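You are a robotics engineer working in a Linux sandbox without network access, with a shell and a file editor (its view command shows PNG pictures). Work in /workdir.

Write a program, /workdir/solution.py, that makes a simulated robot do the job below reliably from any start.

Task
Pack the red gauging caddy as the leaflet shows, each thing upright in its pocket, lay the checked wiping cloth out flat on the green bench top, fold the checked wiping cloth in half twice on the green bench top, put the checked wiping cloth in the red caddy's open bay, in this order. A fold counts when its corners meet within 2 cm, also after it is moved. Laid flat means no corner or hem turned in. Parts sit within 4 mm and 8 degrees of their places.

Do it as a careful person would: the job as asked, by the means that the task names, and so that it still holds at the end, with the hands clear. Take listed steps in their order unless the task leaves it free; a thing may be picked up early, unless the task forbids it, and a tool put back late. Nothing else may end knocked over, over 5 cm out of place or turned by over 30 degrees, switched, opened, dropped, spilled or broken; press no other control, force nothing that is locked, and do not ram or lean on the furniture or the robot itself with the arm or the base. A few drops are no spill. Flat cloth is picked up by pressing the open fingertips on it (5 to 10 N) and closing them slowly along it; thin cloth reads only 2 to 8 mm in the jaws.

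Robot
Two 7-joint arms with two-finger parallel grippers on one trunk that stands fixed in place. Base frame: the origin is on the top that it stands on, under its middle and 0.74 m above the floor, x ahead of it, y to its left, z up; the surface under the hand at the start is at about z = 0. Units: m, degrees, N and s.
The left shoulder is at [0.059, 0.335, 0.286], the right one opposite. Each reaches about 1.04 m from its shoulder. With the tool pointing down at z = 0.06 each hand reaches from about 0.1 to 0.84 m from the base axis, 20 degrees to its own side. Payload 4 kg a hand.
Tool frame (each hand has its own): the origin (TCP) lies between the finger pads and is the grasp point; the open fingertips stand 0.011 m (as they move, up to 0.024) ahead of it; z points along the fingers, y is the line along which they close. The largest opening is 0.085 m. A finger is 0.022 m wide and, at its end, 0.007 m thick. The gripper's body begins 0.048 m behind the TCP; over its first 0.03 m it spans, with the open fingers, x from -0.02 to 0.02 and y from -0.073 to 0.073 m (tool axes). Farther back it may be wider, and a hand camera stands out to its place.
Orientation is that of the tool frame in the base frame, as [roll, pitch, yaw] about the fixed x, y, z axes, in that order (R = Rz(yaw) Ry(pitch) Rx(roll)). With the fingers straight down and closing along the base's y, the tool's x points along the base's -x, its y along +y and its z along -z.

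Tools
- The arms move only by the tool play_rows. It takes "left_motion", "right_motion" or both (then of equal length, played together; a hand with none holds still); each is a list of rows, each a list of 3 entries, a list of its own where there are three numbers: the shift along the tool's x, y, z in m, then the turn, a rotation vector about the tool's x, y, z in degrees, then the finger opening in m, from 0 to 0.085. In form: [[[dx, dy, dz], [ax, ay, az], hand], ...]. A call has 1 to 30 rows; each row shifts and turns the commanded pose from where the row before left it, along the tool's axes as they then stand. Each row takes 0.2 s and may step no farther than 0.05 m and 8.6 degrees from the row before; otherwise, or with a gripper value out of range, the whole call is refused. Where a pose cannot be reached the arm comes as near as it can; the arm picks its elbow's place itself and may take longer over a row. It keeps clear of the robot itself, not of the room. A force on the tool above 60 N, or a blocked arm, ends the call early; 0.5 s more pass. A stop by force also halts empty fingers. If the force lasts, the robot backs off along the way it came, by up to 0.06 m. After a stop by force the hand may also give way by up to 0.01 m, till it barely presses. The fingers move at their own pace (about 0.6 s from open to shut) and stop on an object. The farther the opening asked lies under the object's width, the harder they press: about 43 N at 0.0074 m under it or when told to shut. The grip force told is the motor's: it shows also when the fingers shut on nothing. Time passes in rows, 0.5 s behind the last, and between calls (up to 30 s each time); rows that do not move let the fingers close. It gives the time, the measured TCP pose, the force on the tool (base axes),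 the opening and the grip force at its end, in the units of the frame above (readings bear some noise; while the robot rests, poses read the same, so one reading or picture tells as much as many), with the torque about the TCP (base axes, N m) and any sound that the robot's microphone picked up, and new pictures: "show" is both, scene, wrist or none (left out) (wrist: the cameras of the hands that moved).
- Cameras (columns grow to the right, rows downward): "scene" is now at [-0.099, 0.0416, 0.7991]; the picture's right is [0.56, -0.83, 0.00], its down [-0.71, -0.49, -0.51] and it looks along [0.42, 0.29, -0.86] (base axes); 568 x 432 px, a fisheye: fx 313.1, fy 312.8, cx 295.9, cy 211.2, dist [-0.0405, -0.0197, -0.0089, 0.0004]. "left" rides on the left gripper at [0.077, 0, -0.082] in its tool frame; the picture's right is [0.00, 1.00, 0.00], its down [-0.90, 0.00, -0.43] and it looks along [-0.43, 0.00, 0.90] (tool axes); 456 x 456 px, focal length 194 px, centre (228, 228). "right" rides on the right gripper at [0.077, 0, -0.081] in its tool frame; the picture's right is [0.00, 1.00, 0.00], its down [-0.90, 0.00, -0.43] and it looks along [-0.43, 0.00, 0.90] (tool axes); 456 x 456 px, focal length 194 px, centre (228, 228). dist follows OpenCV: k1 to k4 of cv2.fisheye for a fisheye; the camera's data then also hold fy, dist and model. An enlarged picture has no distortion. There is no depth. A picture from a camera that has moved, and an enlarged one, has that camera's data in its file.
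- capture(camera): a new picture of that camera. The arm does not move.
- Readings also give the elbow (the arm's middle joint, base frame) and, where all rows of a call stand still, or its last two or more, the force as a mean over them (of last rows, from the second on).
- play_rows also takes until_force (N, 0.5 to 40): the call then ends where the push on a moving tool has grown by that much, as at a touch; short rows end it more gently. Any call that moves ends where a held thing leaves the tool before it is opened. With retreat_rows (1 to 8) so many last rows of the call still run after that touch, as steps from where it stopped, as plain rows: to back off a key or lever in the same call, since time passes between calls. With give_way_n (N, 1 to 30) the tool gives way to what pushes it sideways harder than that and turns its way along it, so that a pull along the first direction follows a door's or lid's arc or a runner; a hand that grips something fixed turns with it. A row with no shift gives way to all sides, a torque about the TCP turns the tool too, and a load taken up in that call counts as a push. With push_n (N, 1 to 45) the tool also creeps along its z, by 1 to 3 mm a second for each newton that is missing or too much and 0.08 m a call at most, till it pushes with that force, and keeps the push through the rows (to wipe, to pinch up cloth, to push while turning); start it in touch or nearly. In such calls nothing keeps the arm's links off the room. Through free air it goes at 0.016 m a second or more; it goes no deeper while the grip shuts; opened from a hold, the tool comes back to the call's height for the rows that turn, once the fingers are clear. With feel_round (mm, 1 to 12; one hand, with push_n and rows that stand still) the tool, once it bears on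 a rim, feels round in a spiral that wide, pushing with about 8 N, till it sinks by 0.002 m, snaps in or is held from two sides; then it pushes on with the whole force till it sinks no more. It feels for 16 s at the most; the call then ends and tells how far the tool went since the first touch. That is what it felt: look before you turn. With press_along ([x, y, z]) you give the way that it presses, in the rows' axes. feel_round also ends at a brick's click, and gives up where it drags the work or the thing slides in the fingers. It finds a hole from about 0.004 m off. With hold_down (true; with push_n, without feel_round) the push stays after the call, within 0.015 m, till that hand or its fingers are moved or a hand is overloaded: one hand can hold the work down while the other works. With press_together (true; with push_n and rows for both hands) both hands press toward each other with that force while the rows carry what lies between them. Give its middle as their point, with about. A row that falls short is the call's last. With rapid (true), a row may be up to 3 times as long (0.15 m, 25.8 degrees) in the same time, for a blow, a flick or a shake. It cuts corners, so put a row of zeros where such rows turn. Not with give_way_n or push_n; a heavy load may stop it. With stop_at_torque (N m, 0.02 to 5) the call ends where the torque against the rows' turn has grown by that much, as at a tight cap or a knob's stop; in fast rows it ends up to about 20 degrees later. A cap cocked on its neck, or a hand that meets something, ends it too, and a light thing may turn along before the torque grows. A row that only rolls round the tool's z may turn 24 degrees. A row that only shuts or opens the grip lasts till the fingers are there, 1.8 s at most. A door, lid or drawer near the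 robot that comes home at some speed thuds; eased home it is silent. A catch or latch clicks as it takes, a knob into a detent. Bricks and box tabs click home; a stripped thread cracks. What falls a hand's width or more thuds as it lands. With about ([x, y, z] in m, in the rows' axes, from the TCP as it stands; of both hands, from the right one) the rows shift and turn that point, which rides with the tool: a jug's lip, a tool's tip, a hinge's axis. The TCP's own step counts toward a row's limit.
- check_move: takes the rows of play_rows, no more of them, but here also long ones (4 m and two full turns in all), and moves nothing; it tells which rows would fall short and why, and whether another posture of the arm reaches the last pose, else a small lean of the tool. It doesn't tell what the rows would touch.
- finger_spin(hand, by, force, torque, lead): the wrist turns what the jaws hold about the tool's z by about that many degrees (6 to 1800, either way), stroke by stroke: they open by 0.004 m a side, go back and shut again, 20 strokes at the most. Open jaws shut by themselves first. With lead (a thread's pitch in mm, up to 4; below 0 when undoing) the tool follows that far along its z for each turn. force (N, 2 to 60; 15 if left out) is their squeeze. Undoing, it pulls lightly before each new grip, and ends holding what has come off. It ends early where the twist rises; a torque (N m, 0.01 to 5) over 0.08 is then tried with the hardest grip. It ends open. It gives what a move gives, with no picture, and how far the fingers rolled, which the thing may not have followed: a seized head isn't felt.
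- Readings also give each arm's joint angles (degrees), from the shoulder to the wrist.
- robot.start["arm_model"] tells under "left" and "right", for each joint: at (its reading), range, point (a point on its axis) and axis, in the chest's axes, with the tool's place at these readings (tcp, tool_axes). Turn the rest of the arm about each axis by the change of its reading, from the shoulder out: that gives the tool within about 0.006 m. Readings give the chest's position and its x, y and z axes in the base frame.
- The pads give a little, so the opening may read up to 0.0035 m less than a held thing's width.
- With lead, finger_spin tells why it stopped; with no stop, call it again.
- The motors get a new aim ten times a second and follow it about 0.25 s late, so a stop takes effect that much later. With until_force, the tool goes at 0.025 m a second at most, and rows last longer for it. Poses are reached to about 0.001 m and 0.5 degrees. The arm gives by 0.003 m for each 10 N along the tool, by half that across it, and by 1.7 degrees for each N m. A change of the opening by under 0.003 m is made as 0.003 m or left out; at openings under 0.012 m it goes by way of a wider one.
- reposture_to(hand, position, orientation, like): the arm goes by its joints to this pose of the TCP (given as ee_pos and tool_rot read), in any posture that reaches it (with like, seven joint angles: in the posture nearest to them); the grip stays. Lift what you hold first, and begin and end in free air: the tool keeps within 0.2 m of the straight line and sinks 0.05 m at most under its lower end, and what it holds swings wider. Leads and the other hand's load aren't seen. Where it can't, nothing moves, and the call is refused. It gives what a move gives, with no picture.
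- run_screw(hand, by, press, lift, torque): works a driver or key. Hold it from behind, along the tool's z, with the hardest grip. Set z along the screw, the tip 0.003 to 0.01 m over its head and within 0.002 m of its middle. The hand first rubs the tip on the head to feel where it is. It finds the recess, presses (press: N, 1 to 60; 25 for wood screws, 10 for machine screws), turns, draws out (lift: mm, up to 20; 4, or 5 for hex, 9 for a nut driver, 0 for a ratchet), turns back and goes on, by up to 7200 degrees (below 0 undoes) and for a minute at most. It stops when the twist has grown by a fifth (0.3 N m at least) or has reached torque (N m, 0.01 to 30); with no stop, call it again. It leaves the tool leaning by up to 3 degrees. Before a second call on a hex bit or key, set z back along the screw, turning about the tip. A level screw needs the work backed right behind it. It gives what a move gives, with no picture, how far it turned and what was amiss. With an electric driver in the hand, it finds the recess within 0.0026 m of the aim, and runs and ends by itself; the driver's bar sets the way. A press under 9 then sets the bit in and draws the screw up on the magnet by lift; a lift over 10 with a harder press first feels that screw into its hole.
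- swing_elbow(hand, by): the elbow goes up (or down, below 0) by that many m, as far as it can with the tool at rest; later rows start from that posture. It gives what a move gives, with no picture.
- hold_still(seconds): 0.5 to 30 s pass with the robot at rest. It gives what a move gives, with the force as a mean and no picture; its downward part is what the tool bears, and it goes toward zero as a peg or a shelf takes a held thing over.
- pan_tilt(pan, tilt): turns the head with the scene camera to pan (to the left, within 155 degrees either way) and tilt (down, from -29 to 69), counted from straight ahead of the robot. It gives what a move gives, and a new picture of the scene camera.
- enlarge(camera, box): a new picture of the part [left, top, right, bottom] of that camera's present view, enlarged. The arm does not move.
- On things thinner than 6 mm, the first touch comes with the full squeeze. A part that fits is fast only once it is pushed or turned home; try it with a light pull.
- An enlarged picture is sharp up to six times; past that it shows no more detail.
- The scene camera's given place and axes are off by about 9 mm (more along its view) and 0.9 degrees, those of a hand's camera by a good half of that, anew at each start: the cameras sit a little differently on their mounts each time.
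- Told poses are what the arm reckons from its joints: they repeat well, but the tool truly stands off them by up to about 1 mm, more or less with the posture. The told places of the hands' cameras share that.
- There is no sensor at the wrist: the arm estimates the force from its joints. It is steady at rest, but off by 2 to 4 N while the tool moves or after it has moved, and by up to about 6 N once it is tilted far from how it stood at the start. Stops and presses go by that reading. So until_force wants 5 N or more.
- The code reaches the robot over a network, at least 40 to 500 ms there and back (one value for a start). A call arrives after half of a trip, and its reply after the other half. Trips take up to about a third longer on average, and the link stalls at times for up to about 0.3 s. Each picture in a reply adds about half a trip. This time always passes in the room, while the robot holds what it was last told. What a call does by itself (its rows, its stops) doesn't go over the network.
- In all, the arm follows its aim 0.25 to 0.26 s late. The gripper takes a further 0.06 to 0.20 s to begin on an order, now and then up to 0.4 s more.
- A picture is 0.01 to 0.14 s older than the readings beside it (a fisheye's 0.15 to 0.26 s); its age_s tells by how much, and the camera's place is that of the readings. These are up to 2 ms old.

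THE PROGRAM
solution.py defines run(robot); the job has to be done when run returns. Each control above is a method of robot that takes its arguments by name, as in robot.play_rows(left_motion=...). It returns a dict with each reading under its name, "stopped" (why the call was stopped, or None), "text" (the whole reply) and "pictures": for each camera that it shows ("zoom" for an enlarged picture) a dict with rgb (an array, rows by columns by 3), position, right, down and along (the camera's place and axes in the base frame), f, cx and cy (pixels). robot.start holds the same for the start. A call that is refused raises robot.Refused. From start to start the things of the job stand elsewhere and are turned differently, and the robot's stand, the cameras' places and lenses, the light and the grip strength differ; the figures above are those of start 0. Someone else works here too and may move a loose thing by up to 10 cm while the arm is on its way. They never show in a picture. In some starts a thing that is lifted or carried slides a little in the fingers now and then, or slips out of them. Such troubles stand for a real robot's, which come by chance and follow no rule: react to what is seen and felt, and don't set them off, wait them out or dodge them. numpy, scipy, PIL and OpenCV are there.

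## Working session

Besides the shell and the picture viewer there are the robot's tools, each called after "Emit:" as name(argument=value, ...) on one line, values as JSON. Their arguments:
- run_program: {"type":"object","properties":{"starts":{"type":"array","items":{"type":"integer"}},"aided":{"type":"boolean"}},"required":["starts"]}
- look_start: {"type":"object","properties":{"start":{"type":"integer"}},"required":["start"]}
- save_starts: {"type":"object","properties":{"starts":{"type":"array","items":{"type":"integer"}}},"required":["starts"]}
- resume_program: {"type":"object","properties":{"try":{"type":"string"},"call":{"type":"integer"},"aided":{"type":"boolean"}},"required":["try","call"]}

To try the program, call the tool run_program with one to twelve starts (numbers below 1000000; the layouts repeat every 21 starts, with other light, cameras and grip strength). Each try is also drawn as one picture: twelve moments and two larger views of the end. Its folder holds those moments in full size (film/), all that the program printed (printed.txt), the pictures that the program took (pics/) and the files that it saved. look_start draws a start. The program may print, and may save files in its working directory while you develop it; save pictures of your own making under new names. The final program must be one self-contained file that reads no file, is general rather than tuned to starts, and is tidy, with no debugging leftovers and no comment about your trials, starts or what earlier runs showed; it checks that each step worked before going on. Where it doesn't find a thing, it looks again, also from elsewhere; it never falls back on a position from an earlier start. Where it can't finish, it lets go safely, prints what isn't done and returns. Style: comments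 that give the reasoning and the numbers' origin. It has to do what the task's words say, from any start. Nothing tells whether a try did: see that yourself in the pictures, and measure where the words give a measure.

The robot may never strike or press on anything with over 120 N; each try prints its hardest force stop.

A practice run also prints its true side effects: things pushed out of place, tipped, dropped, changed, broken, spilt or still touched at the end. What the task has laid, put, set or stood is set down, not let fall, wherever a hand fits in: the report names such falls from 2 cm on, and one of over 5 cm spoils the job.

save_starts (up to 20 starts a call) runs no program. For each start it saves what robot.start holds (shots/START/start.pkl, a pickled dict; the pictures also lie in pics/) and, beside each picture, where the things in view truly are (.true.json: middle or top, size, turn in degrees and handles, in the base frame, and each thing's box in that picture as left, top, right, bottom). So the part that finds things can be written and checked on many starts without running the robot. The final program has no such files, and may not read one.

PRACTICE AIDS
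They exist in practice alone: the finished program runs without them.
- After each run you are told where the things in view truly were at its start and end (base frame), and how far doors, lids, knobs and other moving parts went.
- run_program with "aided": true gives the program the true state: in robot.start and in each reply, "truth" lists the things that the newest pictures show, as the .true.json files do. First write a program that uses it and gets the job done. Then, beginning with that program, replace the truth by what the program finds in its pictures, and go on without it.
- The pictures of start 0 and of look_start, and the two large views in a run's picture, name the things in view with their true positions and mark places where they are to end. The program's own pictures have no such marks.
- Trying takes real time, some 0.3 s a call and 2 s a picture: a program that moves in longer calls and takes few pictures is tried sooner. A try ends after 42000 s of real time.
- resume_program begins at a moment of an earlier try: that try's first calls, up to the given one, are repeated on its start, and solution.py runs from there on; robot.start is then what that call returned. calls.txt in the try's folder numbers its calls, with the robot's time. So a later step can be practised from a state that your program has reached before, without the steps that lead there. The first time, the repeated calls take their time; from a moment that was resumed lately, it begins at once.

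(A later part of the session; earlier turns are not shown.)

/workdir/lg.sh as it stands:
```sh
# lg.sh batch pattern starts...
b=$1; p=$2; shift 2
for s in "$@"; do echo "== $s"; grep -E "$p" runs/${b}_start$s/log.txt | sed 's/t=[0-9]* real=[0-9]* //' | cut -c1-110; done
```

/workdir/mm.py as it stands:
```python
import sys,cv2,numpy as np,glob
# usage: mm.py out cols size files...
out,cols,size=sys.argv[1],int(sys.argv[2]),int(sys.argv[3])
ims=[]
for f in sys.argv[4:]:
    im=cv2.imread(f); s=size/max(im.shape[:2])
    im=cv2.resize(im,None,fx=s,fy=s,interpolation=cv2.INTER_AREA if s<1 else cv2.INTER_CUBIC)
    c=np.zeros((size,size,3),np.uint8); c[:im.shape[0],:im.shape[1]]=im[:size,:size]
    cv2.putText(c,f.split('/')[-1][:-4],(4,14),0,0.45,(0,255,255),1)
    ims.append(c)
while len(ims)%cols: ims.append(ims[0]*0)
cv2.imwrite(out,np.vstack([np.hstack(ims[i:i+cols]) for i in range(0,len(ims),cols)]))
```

Emit:
run_program(starts=[21,22,23,24,25,26,27,28,29,30,31,32], aided=true)

```text
start 21: the program ran to its end; ended at 187 s after 98 calls; force stops 0; side effects: none; picture: runs/023_start21/film.png
truly, at the start (base frame, m): dip bottle middle [0.298, 0.128, 0.048], turned -137.0 degrees; dip bottle middle [0.243, 0.079, 0.048], turned -117.0 degrees; dip tape middle [0.052, 0.214, 0.032], turned -108.0 degrees; water paste tub middle [0.218, -0.088, 0.026], turned 87.0 degrees; fuel paste tub middle [0.141, 0.153, 0.029], turned -145.0 degrees; dip weight middle [0.173, 0.233, 0.044], turned -79.0 degrees; safety torch middle [0.194, 0.035, 0.048], turned 150.0 degrees; cased thermometer middle [0.117, -0.018, 0.072], turned -135.0 degrees; checked wiping cloth middle [0.543, 0.629, 0.004], its own corners [[0.499, 0.669, 0.002],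 [0.331, 0.567, 0.014], [0.634, 0.62, 0.002], [0.751, 0.679, 0.001]], 69% lying open; green bench top top [0.403, 0.304, 0.0], turned -135.0 degrees; red caddy's open bay top [0.218, 0.425, 0.004], turned -135.0 degrees; leaflet middle [0.519, 0.106, 0.133], turned -142.0 degrees; gauging caddy middle [0.269, 0.375, 0.019], turned -135.0 degrees
truly, at the end (base frame, m): dip bottle middle [0.298, 0.128, 0.048], turned -137.0 degrees; dip bottle middle [0.243, 0.079, 0.048], turned -117.0 degrees; dip tape middle [0.052, 0.214, 0.032], turned -108.0 degrees; water paste tub middle [0.218, -0.088, 0.026], turned 87.0 degrees; fuel paste tub middle [0.141, 0.153, 0.029], turned -145.0 degrees; dip weight middle [0.173, 0.233, 0.044], turned -79.0 degrees; safety torch middle [0.194, 0.035, 0.048], turned 150.0 degrees; cased thermometer middle [0.117, -0.018, 0.072], turned -135.0 degrees; checked wiping cloth middle [0.194, 0.413, 0.01], its own corners [[0.187, 0.52, 0.01], [0.197, 0.505, 0.005], [0.191, 0.524, 0.005], [0.192, 0.529, 0.006]], 26% lying open; green bench top top [0.403, 0.304, 0.0], turned -135.0 degrees; red caddy's open bay top [0.218, 0.425, 0.004], turned -135.0 degrees; gauging caddy middle [0.269, 0.375, 0.019], turned -135.0 degrees; leaflet middle [0.519, 0.106, 0.133], turned -142.0 degrees

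start 22: the program ran to its end; ended at 194 s after 98 calls; force stops 0; side effects: none; picture: runs/023_start22/film.png
truly, at the start (base frame, m): dip bottle middle [0.311, 0.118, 0.048], turned -59.0 degrees; dip bottle middle [0.179, -0.044, 0.048], turned -111.0 degrees; dip tape middle [0.153, 0.183, 0.032], turned 154.0 degrees; water paste tub middle [0.243, 0.081, 0.026], turned 42.0 degrees; fuel paste tub middle [0.04, 0.237, 0.029], turned -153.0 degrees; dip weight middle [0.225, 0.148, 0.044], turned -175.0 degrees; safety torch middle [0.179, 0.099, 0.048], turned 155.0 degrees; cased thermometer middle [0.117, -0.018, 0.072], turned -135.0 degrees; checked wiping cloth middle [0.512, 0.63, 0.004], its own corners [[0.464, 0.663, 0.002], [0.312, 0.537, 0.014], [0.604, 0.635, 0.002], [0.711, 0.711, 0.001]], 69% lying open; green bench top top [0.403, 0.304, 0.0], turned -135.0 degrees; red caddy's open bay top [0.218, 0.425, 0.004], turned -135.0 degrees; leaflet middle [0.533, 0.13, 0.133], turned -134.0 degrees; gauging caddy middle [0.269, 0.375, 0.019], turned -135.0 degrees
truly, at the end (base frame, m): dip bottle middle [0.311, 0.118, 0.048], turned -59.0 degrees; dip bottle middle [0.179, -0.044, 0.048], turned -111.0 degrees; dip tape middle [0.153, 0.183, 0.032], turned 154.0 degrees; water paste tub middle [0.243, 0.081, 0.026], turned 42.0 degrees; fuel paste tub middle [0.04, 0.237, 0.029], turned -153.0 degrees; dip weight middle [0.225, 0.148, 0.044], turned -175.0 degrees; safety torch middle [0.179, 0.099, 0.048], turned 155.0 degrees; cased thermometer middle [0.117, -0.018, 0.072], turned -135.0 degrees; checked wiping cloth middle [0.208, 0.421, 0.011], its own corners [[0.184, 0.528, 0.02], [0.241, 0.5, 0.005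], [0.236, 0.529, 0.015], [0.205, 0.525, 0.005]], 28% lying open; green bench top top [0.403, 0.304, 0.0], turned -135.0 degrees; red caddy's open bay top [0.218, 0.425, 0.004], turned -135.0 degrees; gauging caddy middle [0.269, 0.375, 0.019], turned -135.0 degrees; leaflet middle [0.533, 0.13, 0.133], turned -134.0 degrees

start 23: the program ran to its end; ended at 197 s after 98 calls; force stops 0; side effects: none; picture: runs/023_start23/film.png
truly, at the start (base frame, m): dip bottle middle [0.305, 0.135, 0.048], turned -130.0 degrees; dip bottle middle [0.101, 0.233, 0.048], turned -79.0 degrees; dip tape middle [0.121, 0.073, 0.032], turned 85.0 degrees; water paste tub middle [0.2, 0.139, 0.026], turned 61.0 degrees; fuel paste tub middle [0.194, 0.004, 0.029], turned -86.0 degrees; dip weight middle [0.23, 0.082, 0.044], turned 33.0 degrees; safety torch middle [0.261, -0.026, 0.048], turned 18.0 degrees; cased thermometer middle [0.117, -0.018, 0.072], turned -135.0 degrees; checked wiping cloth middle [0.519, 0.596, 0.004], its own corners [[0.47, 0.629, 0.002], [0.317, 0.505, 0.014], [0.61, 0.599, 0.002], [0.719, 0.673, 0.001]], 69% lying open; green bench top top [0.403, 0.304, 0.0], turned -135.0 degrees; red caddy's open bay top [0.218, 0.425, 0.004], turned -135.0 degrees; leaflet middle [0.489, 0.114, 0.133], turned -136.0 degrees; gauging caddy middle [0.269, 0.375, 0.019], turned -135.0 degrees
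truly, at the end (base frame, m): dip bottle middle [0.305, 0.135, 0.048], turned -130.0 degrees; dip bottle middle [0.101, 0.233, 0.048], turned -79.0 degrees; dip tape middle [0.121, 0.073, 0.032], turned 85.0 degrees; water paste tub middle [0.2, 0.139, 0.026], turned 61.0 degrees; fuel paste tub middle [0.194, 0.004, 0.029], turned -86.0 degrees; dip weight middle [0.23, 0.082, 0.044], turned 33.0 degrees; safety torch middle [0.261, -0.026, 0.048], turned 18.0 degrees; cased thermometer middle [0.117, -0.018, 0.072], turned -135.0 degrees; checked wiping cloth middle [0.205, 0.426, 0.009], its own corners [[0.197, 0.541, 0.012], [0.199, 0.521, 0.005], [0.211, 0.528, 0.008], [0.219, 0.537, 0.005]], 28% lying open; green bench top top [0.403, 0.304, 0.0], turned -135.0 degrees; red caddy's open bay top [0.218, 0.425, 0.004], turned -135.0 degrees; gauging caddy middle [0.269, 0.375, 0.019], turned -135.0 degrees; leaflet middle [0.489, 0.114, 0.133], turned -136.0 degrees

start 24: the program ran to its end; ended at 187 s after 98 calls; force stops 0; side effects: none; picture: runs/023_start24/film.png
truly, at the start (base frame, m): dip bottle middle [0.304, -0.063, 0.048], turned -113.0 degrees; dip bottle middle [0.218, 0.13, 0.048], turned -125.0 degrees; dip tape middle [0.037, 0.139, 0.032], turned -177.0 degrees; water paste tub middle [0.141, 0.252, 0.026], turned 17.0 degrees; fuel paste tub middle [0.138, 0.121, 0.029], turned -154.0 degrees; dip weight middle [0.044, 0.22, 0.044], turned -148.0 degrees; safety torch middle [0.1, 0.076, 0.048], turned -163.0 degrees; cased thermometer middle [0.117, -0.018, 0.072], turned -135.0 degrees; checked wiping cloth middle [0.477, 0.625, 0.004], its own corners [[0.435, 0.665, 0.002], [0.263, 0.569, 0.014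], [0.568, 0.613, 0.002], [0.687, 0.668, 0.001]], 69% lying open; green bench top top [0.403, 0.304, 0.0], turned -135.0 degrees; red caddy's open bay top [0.218, 0.425, 0.004], turned -135.0 degrees; leaflet middle [0.479, 0.175, 0.133], turned -135.0 degrees; gauging caddy middle [0.269, 0.375, 0.019], turned -135.0 degrees
truly, at the end (base frame, m): dip bottle middle [0.304, -0.063, 0.048], turned -113.0 degrees; dip bottle middle [0.218, 0.13, 0.048], turned -125.0 degrees; dip tape middle [0.037, 0.139, 0.032], turned -177.0 degrees; water paste tub middle [0.141, 0.252, 0.026], turned 17.0 degrees; fuel paste tub middle [0.138, 0.121, 0.029], turned -154.0 degrees; dip weight middle [0.044, 0.22, 0.044], turned -148.0 degrees; safety torch middle [0.1, 0.076, 0.048], turned -163.0 degrees; cased thermometer middle [0.117, -0.018, 0.072], turned -135.0 degrees; checked wiping cloth middle [0.198, 0.417, 0.01], its own corners [[0.173, 0.517, 0.022], [0.211, 0.509, 0.005], [0.208, 0.529, 0.017], [0.185, 0.528, 0.005]], 29% lying open; green bench top top [0.403, 0.304, 0.0], turned -135.0 degrees; red caddy's open bay top [0.218, 0.425, 0.004], turned -135.0 degrees; gauging caddy middle [0.269, 0.375, 0.019], turned -135.0 degrees; leaflet middle [0.479, 0.175, 0.133], turned -135.0 degrees

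start 25: the program ran to its end; ended at 200 s after 98 calls; force stops 0; side effects: none; picture: runs/023_start25/film.png
truly, at the start (base frame, m): dip bottle middle [0.115, 0.092, 0.048], turned 76.0 degrees; dip bottle middle [0.188, 0.162, 0.048], turned 27.0 degrees; dip tape middle [-0.004, 0.152, 0.032], turned -93.0 degrees; water paste tub middle [0.192, -0.087, 0.026], turned 45.0 degrees; fuel paste tub middle [0.182, 0.045, 0.029], turned -81.0 degrees; dip weight middle [0.28, 0.075, 0.044], turned 96.0 degrees; safety torch middle [0.114, 0.245, 0.048], turned 115.0 degrees; cased thermometer middle [0.117, -0.018, 0.072], turned -135.0 degrees; checked wiping cloth middle [0.536, 0.587, 0.004], its own corners [[0.488, 0.621, 0.002], [0.333, 0.5, 0.014], [0.628, 0.589, 0.002], [0.737, 0.661, 0.001]], 70% lying open; green bench top top [0.403, 0.304, 0.0], turned -135.0 degrees; red caddy's open bay top [0.218, 0.425, 0.004], turned -135.0 degrees; leaflet middle [0.548, 0.133, 0.133], turned -139.0 degrees; gauging caddy middle [0.269, 0.375, 0.019], turned -135.0 degrees
truly, at the end (base frame, m): dip bottle middle [0.115, 0.092, 0.048], turned 76.0 degrees; dip bottle middle [0.188, 0.162, 0.048], turned 27.0 degrees; dip tape middle [-0.004, 0.152, 0.032], turned -93.0 degrees; water paste tub middle [0.192, -0.087, 0.026], turned 45.0 degrees; fuel paste tub middle [0.182, 0.045, 0.029], turned -81.0 degrees; dip weight middle [0.28, 0.075, 0.044], turned 96.0 degrees; safety torch middle [0.114, 0.245, 0.048], turned 115.0 degrees; cased thermometer middle [0.117, -0.018, 0.072], turned -135.0 degrees; checked wiping cloth middle [0.195, 0.414, 0.009], its own corners [[0.185, 0.526, 0.01], [0.193, 0.509, 0.005], [0.202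, 0.519, 0.007], [0.196, 0.526, 0.008]], 27% lying open; green bench top top [0.403, 0.304, 0.0], turned -135.0 degrees; red caddy's open bay top [0.218, 0.425, 0.004], turned -135.0 degrees; gauging caddy middle [0.269, 0.375, 0.019], turned -135.0 degrees; leaflet middle [0.548, 0.133, 0.133], turned -139.0 degrees

start 26: the program ran to its end; ended at 210 s after 98 calls; force stops 0; side effects: none; picture: runs/023_start26/film.png
truly, at the start (base frame, m): dip bottle middle [0.047, 0.226, 0.048], turned 64.0 degrees; dip bottle middle [0.147, 0.234, 0.048], turned -48.0 degrees; dip tape middle [0.094, 0.08, 0.032], turned 100.0 degrees; water paste tub middle [0.1, 0.177, 0.026], turned -28.0 degrees; fuel paste tub middle [0.273, 0.131, 0.029], turned 75.0 degrees; dip weight middle [0.194, 0.18, 0.044], turned -113.0 degrees; safety torch middle [0.227, 0.012, 0.048], turned -49.0 degrees; cased thermometer middle [0.117, -0.018, 0.072], turned -135.0 degrees; checked wiping cloth middle [0.508, 0.621, 0.004], its own corners [[0.455, 0.645, 0.002], [0.327, 0.494, 0.014], [0.597, 0.643, 0.002], [0.69, 0.735, 0.001]], 69% lying open; green bench top top [0.403, 0.304, 0.0], turned -135.0 degrees; red caddy's open bay top [0.218, 0.425, 0.004], turned -135.0 degrees; leaflet middle [0.581, 0.189, 0.133], turned -135.0 degrees; gauging caddy middle [0.269, 0.375, 0.019], turned -135.0 degrees
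truly, at the end (base frame, m): dip bottle middle [0.047, 0.226, 0.048], turned 64.0 degrees; dip bottle middle [0.147, 0.234, 0.048], turned -48.0 degrees; dip tape middle [0.094, 0.08, 0.032], turned 100.0 degrees; water paste tub middle [0.1, 0.177, 0.026], turned -28.0 degrees; fuel paste tub middle [0.273, 0.131, 0.029], turned 75.0 degrees; dip weight middle [0.194, 0.18, 0.044], turned -113.0 degrees; safety torch middle [0.227, 0.012, 0.048], turned -49.0 degrees; cased thermometer middle [0.117, -0.018, 0.072], turned -135.0 degrees; checked wiping cloth middle [0.204, 0.424, 0.009], its own corners [[0.19, 0.534, 0.008], [0.211, 0.522, 0.005], [0.209, 0.528, 0.007], [0.205, 0.536, 0.008]], 27% lying open; green bench top top [0.403, 0.304, 0.0], turned -135.0 degrees; red caddy's open bay top [0.218, 0.425, 0.004], turned -135.0 degrees; gauging caddy middle [0.269, 0.375, 0.019], turned -135.0 degrees; leaflet middle [0.581, 0.189, 0.133], turned -135.0 degrees

start 27: the program ran to its end; ended at 191 s after 98 calls; force stops 0; side effects: none; picture: runs/023_start27/film.png
truly, at the start (base frame, m): dip bottle middle [0.204, 0.124, 0.048], turned 69.0 degrees; dip bottle middle [0.159, 0.046, 0.048], turned 145.0 degrees; dip tape middle [0.285, 0.028, 0.032], turned -54.0 degrees; water paste tub middle [0.351, -0.095, 0.026], turned 108.0 degrees; fuel paste tub middle [0.225, 0.205, 0.029], turned 98.0 degrees; dip weight middle [0.275, 0.163, 0.044], turned 10.0 degrees; safety torch middle [0.1, 0.141, 0.048], turned 146.0 degrees; cased thermometer middle [0.117, -0.018, 0.072], turned -135.0 degrees; checked wiping cloth middle [0.489, 0.629, 0.004], its own corners [[0.452, 0.673, 0.002], [0.271, 0.594, 0.014], [0.578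, 0.61, 0.002], [0.702, 0.651, 0.001]], 69% lying open; green bench top top [0.403, 0.304, 0.0], turned -135.0 degrees; red caddy's open bay top [0.218, 0.425, 0.004], turned -135.0 degrees; leaflet middle [0.533, 0.155, 0.133], turned -134.0 degrees; gauging caddy middle [0.269, 0.375, 0.019], turned -135.0 degrees
truly, at the end (base frame, m): dip bottle middle [0.204, 0.124, 0.048], turned 69.0 degrees; dip bottle middle [0.159, 0.046, 0.048], turned 145.0 degrees; dip tape middle [0.285, 0.028, 0.032], turned -54.0 degrees; fuel paste tub middle [0.225, 0.205, 0.029], turned 98.0 degrees; dip weight middle [0.275, 0.163, 0.044], turned 10.0 degrees; safety torch middle [0.1, 0.141, 0.048], turned 146.0 degrees; cased thermometer middle [0.117, -0.018, 0.072], turned -135.0 degrees; checked wiping cloth middle [0.2, 0.421, 0.01], its own corners [[0.181, 0.525, 0.006], [0.218, 0.519, 0.005], [0.209, 0.532, 0.019], [0.189, 0.527, 0.005]], 29% lying open; green bench top top [0.403, 0.304, 0.0], turned -135.0 degrees; red caddy's open bay top [0.218, 0.425, 0.004], turned -135.0 degrees; gauging caddy middle [0.269, 0.375, 0.019], turned -135.0 degrees; leaflet middle [0.533, 0.155, 0.133], turned -134.0 degrees

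start 28: the program ran to its end; ended at 215 s after 98 calls; force stops 0; side effects: none; picture: runs/023_start28/film.png
truly, at the start (base frame, m): dip bottle middle [0.259, -0.035, 0.048], turned -109.0 degrees; dip bottle middle [0.255, 0.146, 0.048], turned -64.0 degrees; dip tape middle [0.148, 0.112, 0.032], turned 62.0 degrees; water paste tub middle [0.146, 0.254, 0.026], turned 67.0 degrees; fuel paste tub middle [0.168, -0.101, 0.029], turned 145.0 degrees; dip weight middle [0.194, 0.207, 0.044], turned -14.0 degrees; safety torch middle [0.089, 0.192, 0.048], turned 79.0 degrees; cased thermometer middle [0.117, -0.018, 0.072], turned -135.0 degrees; checked wiping cloth middle [0.55, 0.611, 0.004], its own corners [[0.509, 0.653, 0.002], [0.335, 0.559, 0.014], [0.641, 0.598, 0.002], [0.76, 0.65, 0.001]], 70% lying open; green bench top top [0.403, 0.304, 0.0], turned -135.0 degrees; red caddy's open bay top [0.218, 0.425, 0.004], turned -135.0 degrees; leaflet middle [0.484, 0.115, 0.133], turned -130.0 degrees; gauging caddy middle [0.269, 0.375, 0.019], turned -135.0 degrees
truly, at the end (base frame, m): dip bottle middle [0.259, -0.035, 0.048], turned -109.0 degrees; dip bottle middle [0.255, 0.146, 0.048], turned -64.0 degrees; dip tape middle [0.148, 0.112, 0.032], turned 62.0 degrees; water paste tub middle [0.146, 0.254, 0.026], turned 67.0 degrees; fuel paste tub middle [0.168, -0.101, 0.029], turned 145.0 degrees; dip weight middle [0.194, 0.207, 0.044], turned -14.0 degrees; safety torch middle [0.089, 0.192, 0.048], turned 79.0 degrees; cased thermometer middle [0.117, -0.018, 0.072], turned -135.0 degrees; checked wiping cloth middle [0.207, 0.42, 0.01], its own corners [[0.204, 0.521, 0.011], [0.206, 0.519, 0.005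], [0.218, 0.531, 0.019], [0.204, 0.528, 0.008]], 28% lying open; green bench top top [0.403, 0.304, 0.0], turned -135.0 degrees; red caddy's open bay top [0.218, 0.425, 0.004], turned -135.0 degrees; gauging caddy middle [0.269, 0.375, 0.019], turned -135.0 degrees; leaflet middle [0.484, 0.115, 0.133], turned -130.0 degrees

start 29: the program ran to its end; ended at 203 s after 98 calls; force stops 0; side effects: none; picture: runs/023_start29/film.png
truly, at the start (base frame, m): dip bottle middle [0.221, -0.088, 0.048], turned 107.0 degrees; dip bottle middle [0.236, 0.177, 0.048], turned -46.0 degrees; dip tape middle [0.093, 0.098, 0.032], turned -76.0 degrees; water paste tub middle [0.053, 0.197, 0.026], turned 164.0 degrees; fuel paste tub middle [0.168, 0.083, 0.029], turned 156.0 degrees; dip weight middle [0.187, 0.143, 0.044], turned -135.0 degrees; safety torch middle [0.299, 0.118, 0.048], turned 141.0 degrees; cased thermometer middle [0.117, -0.018, 0.072], turned -135.0 degrees; checked wiping cloth middle [0.547, 0.61, 0.004], its own corners [[0.498, 0.641, 0.002], [0.351, 0.508, 0.014], [0.639, 0.619, 0.002], [0.742, 0.7, 0.001]], 70% lying open; green bench top top [0.403, 0.304, 0.0], turned -135.0 degrees; red caddy's open bay top [0.218, 0.425, 0.004], turned -135.0 degrees; leaflet middle [0.462, 0.079, 0.133], turned -138.0 degrees; gauging caddy middle [0.269, 0.375, 0.019], turned -135.0 degrees
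truly, at the end (base frame, m): dip bottle middle [0.221, -0.088, 0.048], turned 107.0 degrees; dip bottle middle [0.236, 0.177, 0.048], turned -46.0 degrees; dip tape middle [0.093, 0.098, 0.032], turned -76.0 degrees; water paste tub middle [0.053, 0.197, 0.026], turned 164.0 degrees; fuel paste tub middle [0.168, 0.083, 0.029], turned 156.0 degrees; dip weight middle [0.187, 0.143, 0.044], turned -135.0 degrees; safety torch middle [0.299, 0.118, 0.048], turned 141.0 degrees; cased thermometer middle [0.117, -0.018, 0.072], turned -135.0 degrees; checked wiping cloth middle [0.201, 0.419, 0.009], its own corners [[0.203, 0.518, 0.01], [0.197, 0.52, 0.005], [0.211, 0.534, 0.013], [0.199, 0.527, 0.008]], 28% lying open; green bench top top [0.403, 0.304, 0.0], turned -135.0 degrees; red caddy's open bay top [0.218, 0.425, 0.004], turned -135.0 degrees; leaflet middle [0.462, 0.079, 0.133], turned -138.0 degrees; gauging caddy middle [0.269, 0.375, 0.019], turned -135.0 degrees

start 30: the program ran to its end; ended at 213 s after 98 calls; force stops 0; side effects: none; picture: runs/023_start30/film.png
truly, at the start (base frame, m): dip bottle middle [0.007, 0.202, 0.048], turned -155.0 degrees; dip bottle middle [0.208, -0.056, 0.048], turned -107.0 degrees; dip tape middle [0.125, 0.231, 0.032], turned -72.0 degrees; water paste tub middle [0.319, 0.081, 0.026], turned 177.0 degrees; fuel paste tub middle [0.17, 0.057, 0.029], turned 134.0 degrees; dip weight middle [0.199, 0.149, 0.044], turned -12.0 degrees; safety torch middle [0.236, 0.208, 0.048], turned -141.0 degrees; cased thermometer middle [0.117, -0.018, 0.072], turned -135.0 degrees; checked wiping cloth middle [0.549, 0.588, 0.004], its own corners [[0.504, 0.626, 0.002], [0.34, 0.516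, 0.014], [0.641, 0.584, 0.002], [0.755, 0.648, 0.001]], 69% lying open; green bench top top [0.403, 0.304, 0.0], turned -135.0 degrees; red caddy's open bay top [0.218, 0.425, 0.004], turned -135.0 degrees; leaflet middle [0.598, 0.18, 0.133], turned -131.0 degrees; gauging caddy middle [0.269, 0.375, 0.019], turned -135.0 degrees
truly, at the end (base frame, m): dip bottle middle [0.007, 0.202, 0.048], turned -155.0 degrees; dip bottle middle [0.208, -0.056, 0.048], turned -107.0 degrees; dip tape middle [0.125, 0.231, 0.032], turned -72.0 degrees; water paste tub middle [0.319, 0.081, 0.026], turned 177.0 degrees; fuel paste tub middle [0.17, 0.057, 0.029], turned 134.0 degrees; dip weight middle [0.199, 0.149, 0.044], turned -12.0 degrees; safety torch middle [0.236, 0.208, 0.048], turned -141.0 degrees; cased thermometer middle [0.117, -0.018, 0.072], turned -135.0 degrees; checked wiping cloth middle [0.195, 0.412, 0.01], its own corners [[0.185, 0.521, 0.009], [0.19, 0.506, 0.005], [0.194, 0.519, 0.006], [0.191, 0.524, 0.008]], 26% lying open; green bench top top [0.403, 0.304, 0.0], turned -135.0 degrees; red caddy's open bay top [0.218, 0.425, 0.004], turned -135.0 degrees; gauging caddy middle [0.269, 0.375, 0.019], turned -135.0 degrees; leaflet middle [0.598, 0.18, 0.133], turned -131.0 degrees

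start 31: the program ran to its end; ended at 234 s after 98 calls; force stops 0; side effects: none; picture: runs/023_start31/film.png
truly, at the start (base frame, m): dip bottle middle [0.269, 0.095, 0.048], turned -19.0 degrees; dip bottle middle [0.373, 0.004, 0.048], turned 37.0 degrees; dip tape middle [0.277, -0.058, 0.032], turned -68.0 degrees; water paste tub middle [0.203, -0.002, 0.026], turned -106.0 degrees; fuel paste tub middle [-0.005, 0.275, 0.029], turned -99.0 degrees; dip weight middle [0.139, 0.119, 0.044], turned -71.0 degrees; safety torch middle [0.228, 0.156, 0.048], turned -2.0 degrees; cased thermometer middle [0.117, -0.018, 0.072], turned -135.0 degrees; checked wiping cloth middle [0.543, 0.649, 0.004], its own corners [[0.5, 0.689, 0.002], [0.331, 0.588, 0.014], [0.634, 0.639, 0.002], [0.752, 0.697, 0.001]], 69% lying open; green bench top top [0.403, 0.304, 0.0], turned -135.0 degrees; red caddy's open bay top [0.218, 0.425, 0.004], turned -135.0 degrees; leaflet middle [0.549, 0.217, 0.133], turned -139.0 degrees; gauging caddy middle [0.269, 0.375, 0.019], turned -135.0 degrees
truly, at the end (base frame, m): dip bottle middle [0.269, 0.095, 0.048], turned -19.0 degrees; dip bottle middle [0.373, 0.004, 0.048], turned 37.0 degrees; dip tape middle [0.277, -0.058, 0.032], turned -68.0 degrees; water paste tub middle [0.203, -0.002, 0.026], turned -106.0 degrees; fuel paste tub middle [-0.005, 0.275, 0.029], turned -99.0 degrees; dip weight middle [0.139, 0.119, 0.044], turned -71.0 degrees; safety torch middle [0.228, 0.156, 0.048], turned -2.0 degrees; cased thermometer middle [0.117, -0.018, 0.072], turned -135.0 degrees; checked wiping cloth middle [0.201, 0.419, 0.009], its own corners [[0.197, 0.526, 0.01], [0.204, 0.518,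 0.005], [0.202, 0.529, 0.007], [0.204, 0.53, 0.008]], 26% lying open; green bench top top [0.403, 0.304, 0.0], turned -135.0 degrees; red caddy's open bay top [0.218, 0.425, 0.004], turned -135.0 degrees; gauging caddy middle [0.269, 0.375, 0.019], turned -135.0 degrees; leaflet middle [0.549, 0.217, 0.133], turned -139.0 degrees

start 32: the program ran to its end; ended at 189 s after 98 calls; force stops 0; side effects: none; picture: runs/023_start32/film.png
truly, at the start (base frame, m): dip bottle middle [0.293, 0.136, 0.048], turned 113.0 degrees; dip bottle middle [0.033, 0.1, 0.048], turned -54.0 degrees; dip tape middle [0.269, 0.01, 0.032], turned 86.0 degrees; water paste tub middle [0.119, 0.221, 0.026], turned -74.0 degrees; fuel paste tub middle [0.194, 0.11, 0.029], turned 120.0 degrees; dip weight middle [0.218, 0.171, 0.044], turned 165.0 degrees; safety torch middle [0.227, -0.073, 0.048], turned 21.0 degrees; cased thermometer middle [0.117, -0.018, 0.072], turned -135.0 degrees; checked wiping cloth middle [0.553, 0.616, 0.004], its own corners [[0.51, 0.656, 0.002], [0.341, 0.554, 0.014], [0.644, 0.607, 0.002], [0.761, 0.666, 0.001]], 69% lying open; green bench top top [0.403, 0.304, 0.0], turned -135.0 degrees; red caddy's open bay top [0.218, 0.425, 0.004], turned -135.0 degrees; leaflet middle [0.563, 0.16, 0.133], turned -132.0 degrees; gauging caddy middle [0.269, 0.375, 0.019], turned -135.0 degrees
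truly, at the end (base frame, m): dip bottle middle [0.293, 0.136, 0.048], turned 113.0 degrees; dip bottle middle [0.033, 0.1, 0.048], turned -54.0 degrees; dip tape middle [0.269, 0.01, 0.032], turned 86.0 degrees; water paste tub middle [0.119, 0.221, 0.026], turned -74.0 degrees; fuel paste tub middle [0.194, 0.11, 0.029], turned 120.0 degrees; dip weight middle [0.218, 0.171, 0.044], turned 165.0 degrees; safety torch middle [0.227, -0.073, 0.048], turned 21.0 degrees; cased thermometer middle [0.117, -0.018, 0.072], turned -135.0 degrees; checked wiping cloth middle [0.189, 0.416, 0.011], its own corners [[0.183, 0.526, 0.006], [0.198, 0.512, 0.005], [0.213, 0.518, 0.018], [0.184, 0.524, 0.005]], 26% lying open; green bench top top [0.403, 0.304, 0.0], turned -135.0 degrees; red caddy's open bay top [0.218, 0.425, 0.004], turned -135.0 degrees; gauging caddy middle [0.269, 0.375, 0.019], turned -135.0 degrees; leaflet middle [0.563, 0.16, 0.133], turned -132.0 degrees
```

```bash
cd /workdir; bash lg.sh 023 "^(VAR|M1|F2 +max|slid +max|held +max|hang +max|turned +max|down|BAY +max)" 21 22 23 24 25 26 27 28 29 30 31 32 | sed 's/| open.*top/t/'; python mm.py /tmp/a.png 6 300 runs/023_start*/top_*_bay.png
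```

```text
== 21
VAR over 0.028 path 2
M1 2-1:22,-3,9 3-0:13,-5,2 0.53 0.028
F2     max 20 | 0,0,7 11,-5,3 12,-4,2 -8,1,1 t 24
slid   max 21 | 0,0,6 11,-5,3 11,-4,2 -9,1,1 t 23
held   max 21 | 0,0,6 10,-7,3 11,-6,2 -9,-1,1 t 25
hang   max 28 | 0,0,54 -3,17,40 -1,18,44 -11,26,52 t 212
turned max 32 | 0,0,50 -18,-9,35 -21,-6,39 -26,-18,47 t 208
down   max 24 | 0,0,10 9,2,7 6,0,5 -4,-18,5 t 52
BAY    max 25 | 0,0,10 10,3,6 6,0,5 -4,-18,5 t 34
== 22
VAR over 0.02 path 2
M1 2-1:5,-5,12 3-0:5,-3,3 0.52 0.017
F2     max 14 | 0,0,7 0,-4,6 4,-13,6 -1,-6,1 t 32
slid   max 14 | 0,0,7 1,-5,6 3,-14,6 -2,-6,1 t 29
held   max 23 | 0,0,6 -4,-9,5 -4,-22,10 -8,-16,1 t 25
hang   max 35 | 0,0,42 -11,2,31 -13,-11,12 -19,13,27 t 198
turned max 53 | 0,0,46 11,-28,27 23,-30,9 -12,-37,25 t 198
down   max 65 | 0,0,20 13,-18,5 37,-37,15 19,-60,5 t 37
BAY    max 65 | 0,0,20 13,-17,5 37,-36,15 21,-60,5 t 42
== 23
VAR over 0.02 path 0
M1 2-1:8,-2,10 3-0:1,2,3 0.52 0.017
F2     max 22 | 0,0,3 -15,-6,2 6,3,3 -1,7,1 t 35
slid   max 23 | 0,0,3 -20,-6,2 2,2,3 -6,7,1 t 32
held   max 18 | 0,0,3 -16,-6,4 1,1,2 -6,6,1 t 30
hang   max 43 | 0,0,33 -23,11,21 -23,18,28 -30,30,35 t 196
turned max 55 | 0,0,33 -18,-28,20 -30,-27,27 -46,-30,37 t 194
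down   max 26 | 0,0,12 13,-18,5 1,-19,7 -13,-16,5 t 34
BAY    max 26 | 0,0,12 13,-18,5 1,-19,8 -13,-16,5 t 32
== 24
VAR over 0.028 path 2
M1 2-1:9,-5,11 3-0:12,1,3 0.53 0.018
F2     max 16 | 0,0,7 4,-8,6 8,-13,4 -1,-6,1 t 30
slid   max 16 | 0,0,7 4,-8,5 8,-13,4 -2,-5,1 t 26
held   max 22 | 0,0,7 0,-17,5 2,-22,4 -8,-15,1 t 23
hang   max 60 | 0,0,81 -16,18,57 -18,4,39 -45,23,48 t 215
turned max 53 | 0,0,70 -30,-24,48 -15,-23,30 -18,-42,43 t 206
down   max 42 | 0,0,21 16,-1,5 32,-16,17 21,-33,5 t 53
BAY    max 42 | 0,0,22 16,-1,5 33,-16,17 21,-33,5 t 35
== 25
VAR over 0.028 path 0
M1 2-1:3,-5,11 3-0:6,-2,3 0.52 0.017
F2     max 11 | 0,0,9 -4,-7,6 1,-4,5 -1,3,1 t 29
slid   max 11 | 0,0,6 -4,-6,4 2,-5,4 -1,4,1 t 28
held   max 10 | 0,0,6 -3,-8,5 -1,-8,4 -4,1,1 t 28
hang   max 24 | 0,0,52 -5,12,41 -6,13,43 -12,21,50 t 209
turned max 35 | 0,0,49 -23,-11,37 -23,-13,39 -30,-18,47 t 206
down   max 19 | 0,0,10 8,-7,8 8,-16,7 -6,-17,5 t 53
BAY    max 19 | 0,0,10 8,-8,8 7,-17,7 -6,-18,5 t 33
== 26
VAR over 0.02 path 0
M1 2-1:5,-4,10 3-0:2,1,3 0.52 0.017
F2     max 13 | 0,0,10 -6,-7,5 0,-11,4 -6,-6,1 t 41
slid   max 13 | 0,0,10 -4,-7,5 0,-11,3 -6,-6,1 t 37
held   max 16 | 0,0,7 -6,-11,5 -2,-15,3 -8,-10,1 t 35
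hang   max 66 | 0,0,51 11,33,30 12,33,37 10,64,35 t 199
turned max 66 | 0,0,46 -35,12,26 -37,9,30 -64,2,31 t 195
down   max 24 | 0,0,8 12,-9,8 10,-18,7 6,-23,5 t 46
BAY    max 24 | 0,0,8 12,-9,8 9,-18,7 6,-23,5 t 33
== 27
VAR over 0.02 path 1
M1 2-1:9,-5,10 3-0:9,1,3 0.52 0.016
F2     max 18 | 0,0,8 4,-9,6 10,-14,5 0,-8,1 t 31
slid   max 18 | 0,0,7 4,-8,5 9,-15,4 -1,-8,1 t 27
held   max 31 | 0,0,7 4,-13,3 0,-31,10 -9,-26,1 t 33
hang   max 56 | 0,0,55 13,18,42 -1,11,21 -11,45,24 t 198
turned max 55 | 0,0,51 -25,13,38 -18,0,17 -46,-11,23 t 197
down   max 34 | 0,0,8 10,1,5 26,-8,19 24,-24,5 t 41
BAY    max 37 | 0,0,6 7,-4,5 25,-15,19 22,-30,5 t 44
== 28
VAR over 0.02 path 1
M1 2-1:7,-7,12 3-0:12,-3,3 0.53 0.017
F2     max 17 | 0,0,8 4,-8,6 3,-17,7 -4,-8,1 t 29
slid   max 18 | 0,0,7 5,-8,6 4,-18,7 -3,-8,1 t 26
held   max 30 | 0,0,7 6,-8,3 -4,-30,12 -11,-23,1 t 26
hang   max 28 | 0,0,42 13,10,36 4,-3,18 2,21,33 t 198
turned max 27 | 0,0,35 -3,13,30 8,6,13 -12,5,31 t 194
down   max 22 | 0,0,11 5,5,8 17,-3,19 0,-3,5 t 47
BAY    max 22 | 0,0,11 5,5,8 17,-3,19 0,-3,5 t 40
== 29
VAR over 0.028 path 1
M1 2-1:6,-3,11 3-0:11,-1,3 0.52 0.017
F2     max 14 | 0,0,6 5,-8,5 6,-12,4 0,-7,1 t 30
slid   max 16 | 0,0,6 6,-8,5 8,-13,4 1,-8,1 t 27
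held   max 21 | 0,0,7 7,-10,6 7,-20,7 0,-14,1 t 27
hang   max 38 | 0,0,49 8,18,44 8,9,28 -2,37,43 t 204
turned max 47 | 0,0,46 -21,8,41 -19,13,28 -47,0,42 t 203
down   max 21 | 0,0,10 4,11,8 17,7,14 -2,6,5 t 51
BAY    max 21 | 0,0,10 4,9,8 17,6,13 -3,6,5 t 32
== 30
VAR over 0.028 path 1
M1 2-1:8,-4,12 3-0:7,-3,3 0.52 0.018
F2     max 12 | 0,0,7 1,-7,5 6,-7,4 -3,1,1 t 29
slid   max 12 | 0,0,6 1,-7,4 3,-7,3 -6,1,1 t 28
held   max 11 | 0,0,6 1,-8,4 1,-9,3 -7,-1,1 t 29
hang   max 30 | 0,0,52 -6,18,41 -6,18,43 -17,24,49 t 207
turned max 35 | 0,0,52 -21,-13,40 -23,-13,43 -25,-24,49 t 207
down   max 18 | 0,0,9 7,-1,8 6,-8,7 -6,-14,5 t 53
BAY    max 18 | 0,0,9 6,-2,8 5,-8,6 -7,-14,5 t 36
== 31
VAR over 0.02 path 2
M1 2-1:12,1,16 3-0:9,4,3 0.52 0.017
F2     max 14 | 0,0,7 4,-11,4 6,-12,2 -6,-8,1 t 27
slid   max 14 | 0,0,7 3,-10,4 5,-12,2 -7,-7,1 t 23
held   max 16 | 0,0,7 4,-11,4 4,-14,2 -8,-9,1 t 28
hang   max 32 | 0,0,45 3,16,35 12,22,39 -6,31,40 t 198
turned max 32 | 0,0,41 -8,-4,27 -18,8,32 -30,-10,35 t 196
down   max 12 | 0,0,10 8,-1,8 6,-1,7 0,-10,5 t 44
BAY    max 12 | 0,0,10 8,-2,8 6,-1,7 -1,-11,5 t 36
== 32
VAR over 0.028 path 0
M1 2-1:4,-6,11 3-0:7,-5,3 0.52 0.017
F2     max 32 | 0,0,13 -21,-4,7 11,-9,9 6,-3,1 t 28
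slid   max 27 | 0,0,15 -16,-4,7 10,-11,9 6,-4,1 t 28
held   max 20 | 0,0,7 -4,-8,5 -3,-20,10 -6,-13,1 t 32
hang   max 38 | 0,0,45 13,23,44 -2,29,23 8,36,38 t 208
turned max 35 | 0,0,43 -17,7,43 -26,-9,21 -35,-2,38 t 206
down   max 33 | 0,0,6 0,-1,5 20,-24,17 4,-18,5 t 52
BAY    max 33 | 0,0,6 -1,-2,5 16,-27,18 1,-21,5 t 45
```

View /tmp/a.png

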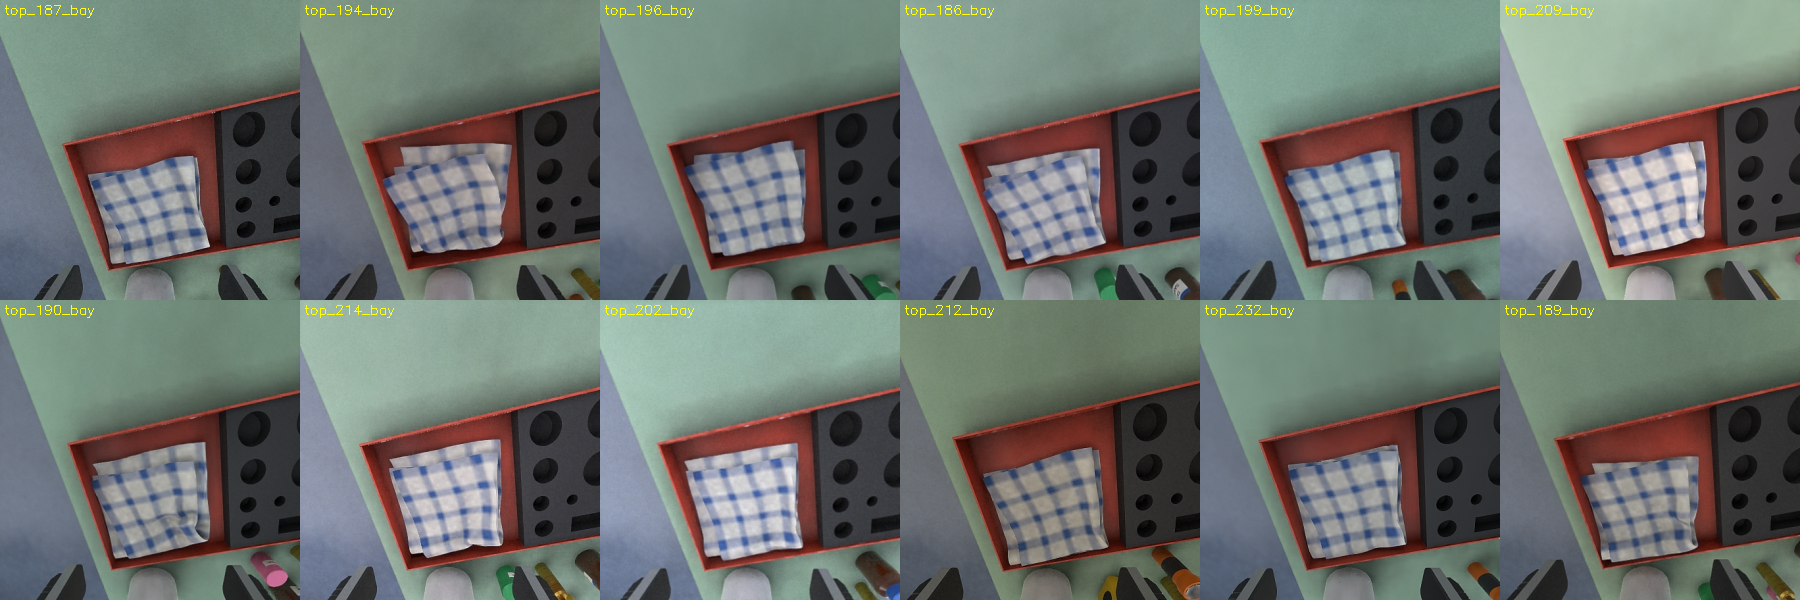

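```bash
cd /workdir; bash lg.sh 023 "^(M0|M1|  nip|FLAT|hang +abs|apex|end +max|outline|  faces)" 21 23 32 30; ls runs/023_start23/pics | tr '\n' ' '
```

```text
== 21
FLAT m 747,66,0 th 8 short 4,-1,1,4 z 1,1,14,1 0.99 0.014
FLAT m 784,91,0 th 7 short 4,1,3,3 z 1,1,15,1 0.99 0.015
  nip left w 38 touch 0.6 -> 3.5 
  nip right w 38 touch 1.4 -> 1.9 
hang   abs 958,-4,17 945,-32,17 655,-92,8 656,-41,12
M0 2-1:21,-4,10 3-0:13,-5,2 0.5 0.028
M1 2-1:22,-3,9 3-0:13,-5,2 0.53 0.028
  faces 2.6 F [-2.9, -0.2, -1.9]
apex   abs 809,154,152 780,114,108 834,0,10 814,2,1
end    max 41 | 0,0,39 -5,-16,7 16,-16,5 -4,-13,1 | open 0.27 top 42
outline ['663,155,3', '826,153,2', '829,310,5', '660,305,13']
  faces 9.9 F [-2.1, -0.7, 0.2]
outline ['362,71,13', '504,81,21', '510,238,6', '358,240,25']
== 23
FLAT m 756,78,0 th 13 short 5,-1,0,3 z 1,1,9,1 0.99 0.009
FLAT m 782,101,0 th 12 short 4,1,1,1 z 1,1,10,1 0.99 0.01
  nip left w 38 touch 0.7 -> 3.6 
  nip right w 38 touch 1.6 -> 2.3 
hang   abs 960,-15,16 964,-47,25 655,-88,8 655,-57,10
M0 2-1:8,-2,10 3-0:0,3,3 0.5 0.026
M1 2-1:8,-2,10 3-0:1,2,3 0.52 0.017
  faces 2.6 F [-5.9, 4.4, 2.8]
apex   abs 817,160,150 779,110,109 829,-2,10 822,0,1
end    max 80 | 0,0,62 1,-46,25 22,-53,9 15,-49,1 | open 0.26 top 62
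outline ['668,146,17', '824,147,3', '829,293,17', '669,286,13']
  faces 4.3 F [-3.2, 0.8, 1.0]
outline ['375,81,18', '512,68,7', '522,243,12', '380,240,20']
== 32
FLAT m 771,96,0 th 15 short 3,-1,-1,3 z 2,1,10,1 1.0 0.01
FLAT m 781,109,0 th 15 short 2,0,1,2 z 2,1,10,1 1.0 0.01
  nip left w 38 touch 1.7 -> 2.7 
  nip right w 38 touch 2.0 -> 2.5 
hang   abs 967,-16,15 962,-41,15 658,-94,5 656,-68,3
M0 2-1:4,-6,9 3-0:6,-5,3 0.51 0.022
M1 2-1:4,-6,11 3-0:7,-5,3 0.52 0.017
  faces 2.5 F [-5.8, 0.7, 3.4]
apex   abs 815,160,150 776,112,106 829,-3,11 824,2,1
end    max 42 | 0,0,37 -27,-17,10 6,-25,11 1,-18,1 | open 0.27 top 39
outline ['824,144,9', '837,302,5', '678,305,14', '665,153,11']
  faces 5.3 F [-4.8, 0.6, 1.3]
outline ['495,68,5', '501,243,6', '371,243,28', '367,87,23']
== 30
FLAT m 746,67,0 th 9 short 4,-1,2,3 z 1,1,15,1 0.99 0.015
FLAT m 782,94,0 th 9 short 3,0,4,3 z 1,1,15,1 0.99 0.015
  nip left w 38 touch 1.3 -> 3.2 
  nip right w 38 touch 1.4 -> 2.3 
hang   abs 961,-1,16 960,-30,20 660,-95,7 654,-56,6
M0 2-1:8,-5,12 3-0:6,-3,3 0.51 0.023
M1 2-1:8,-4,12 3-0:7,-3,3 0.52 0.018
  faces 2.3 F [-3.7, 2.5, 1.4]
apex   abs 812,163,150 774,113,106 829,-6,12 820,-1,1
end    max 41 | 0,0,36 -7,-25,23 6,-26,12 -1,-21,1 | open 0.26 top 40
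outline ['660,151,14', '818,149,3', '825,308,8', '663,299,15']
  faces 3.6 F [-2.8, 1.1, 1.1]
outline ['362,71,16', '505,71,5', '506,235,8', '358,235,28']
000_left.json 000_left.png 000_right.json 000_right.png 000_scene.json 000_scene.png 004_right.json 004_right.png 007_zoom.json 007_zoom.png 014_zoom.json 014_zoom.png 029_zoom.json 029_zoom.png 033_zoom.json 033_zoom.png 035_zoom.json 035_zoom.png 038_zoom.json 038_zoom.png 045_zoom.json 045_zoom.png 053_zoom.json 053_zoom.png 072_right.json 072_right.png 074_zoom.json 074_zoom.png 081_zoom.json 081_zoom.png 083_zoom.json 083_zoom.png 087_zoom.json 087_zoom.png 091_zoom.json 091_zoom.png 093_zoom.json 093_zoom.png 097_zoom.json 097_zoom.png 099_zoom.json 099_zoom.png 106_zoom.json 106_zoom.png 110_zoom.json 110_zoom.png 114_zoom.json 114_zoom.png 116_zoom.json 116_zoom.png 118_zoom.json 118_zoom.png 123_zoom.json 123_zoom.png 
```

```bash
cd /workdir; python mm.py /tmp/a.png 6 300 runs/023_start{21,23,32,30}/top_*_{flat,strip,edge,f2,over,bay}.png
```

```text
(no output)
```

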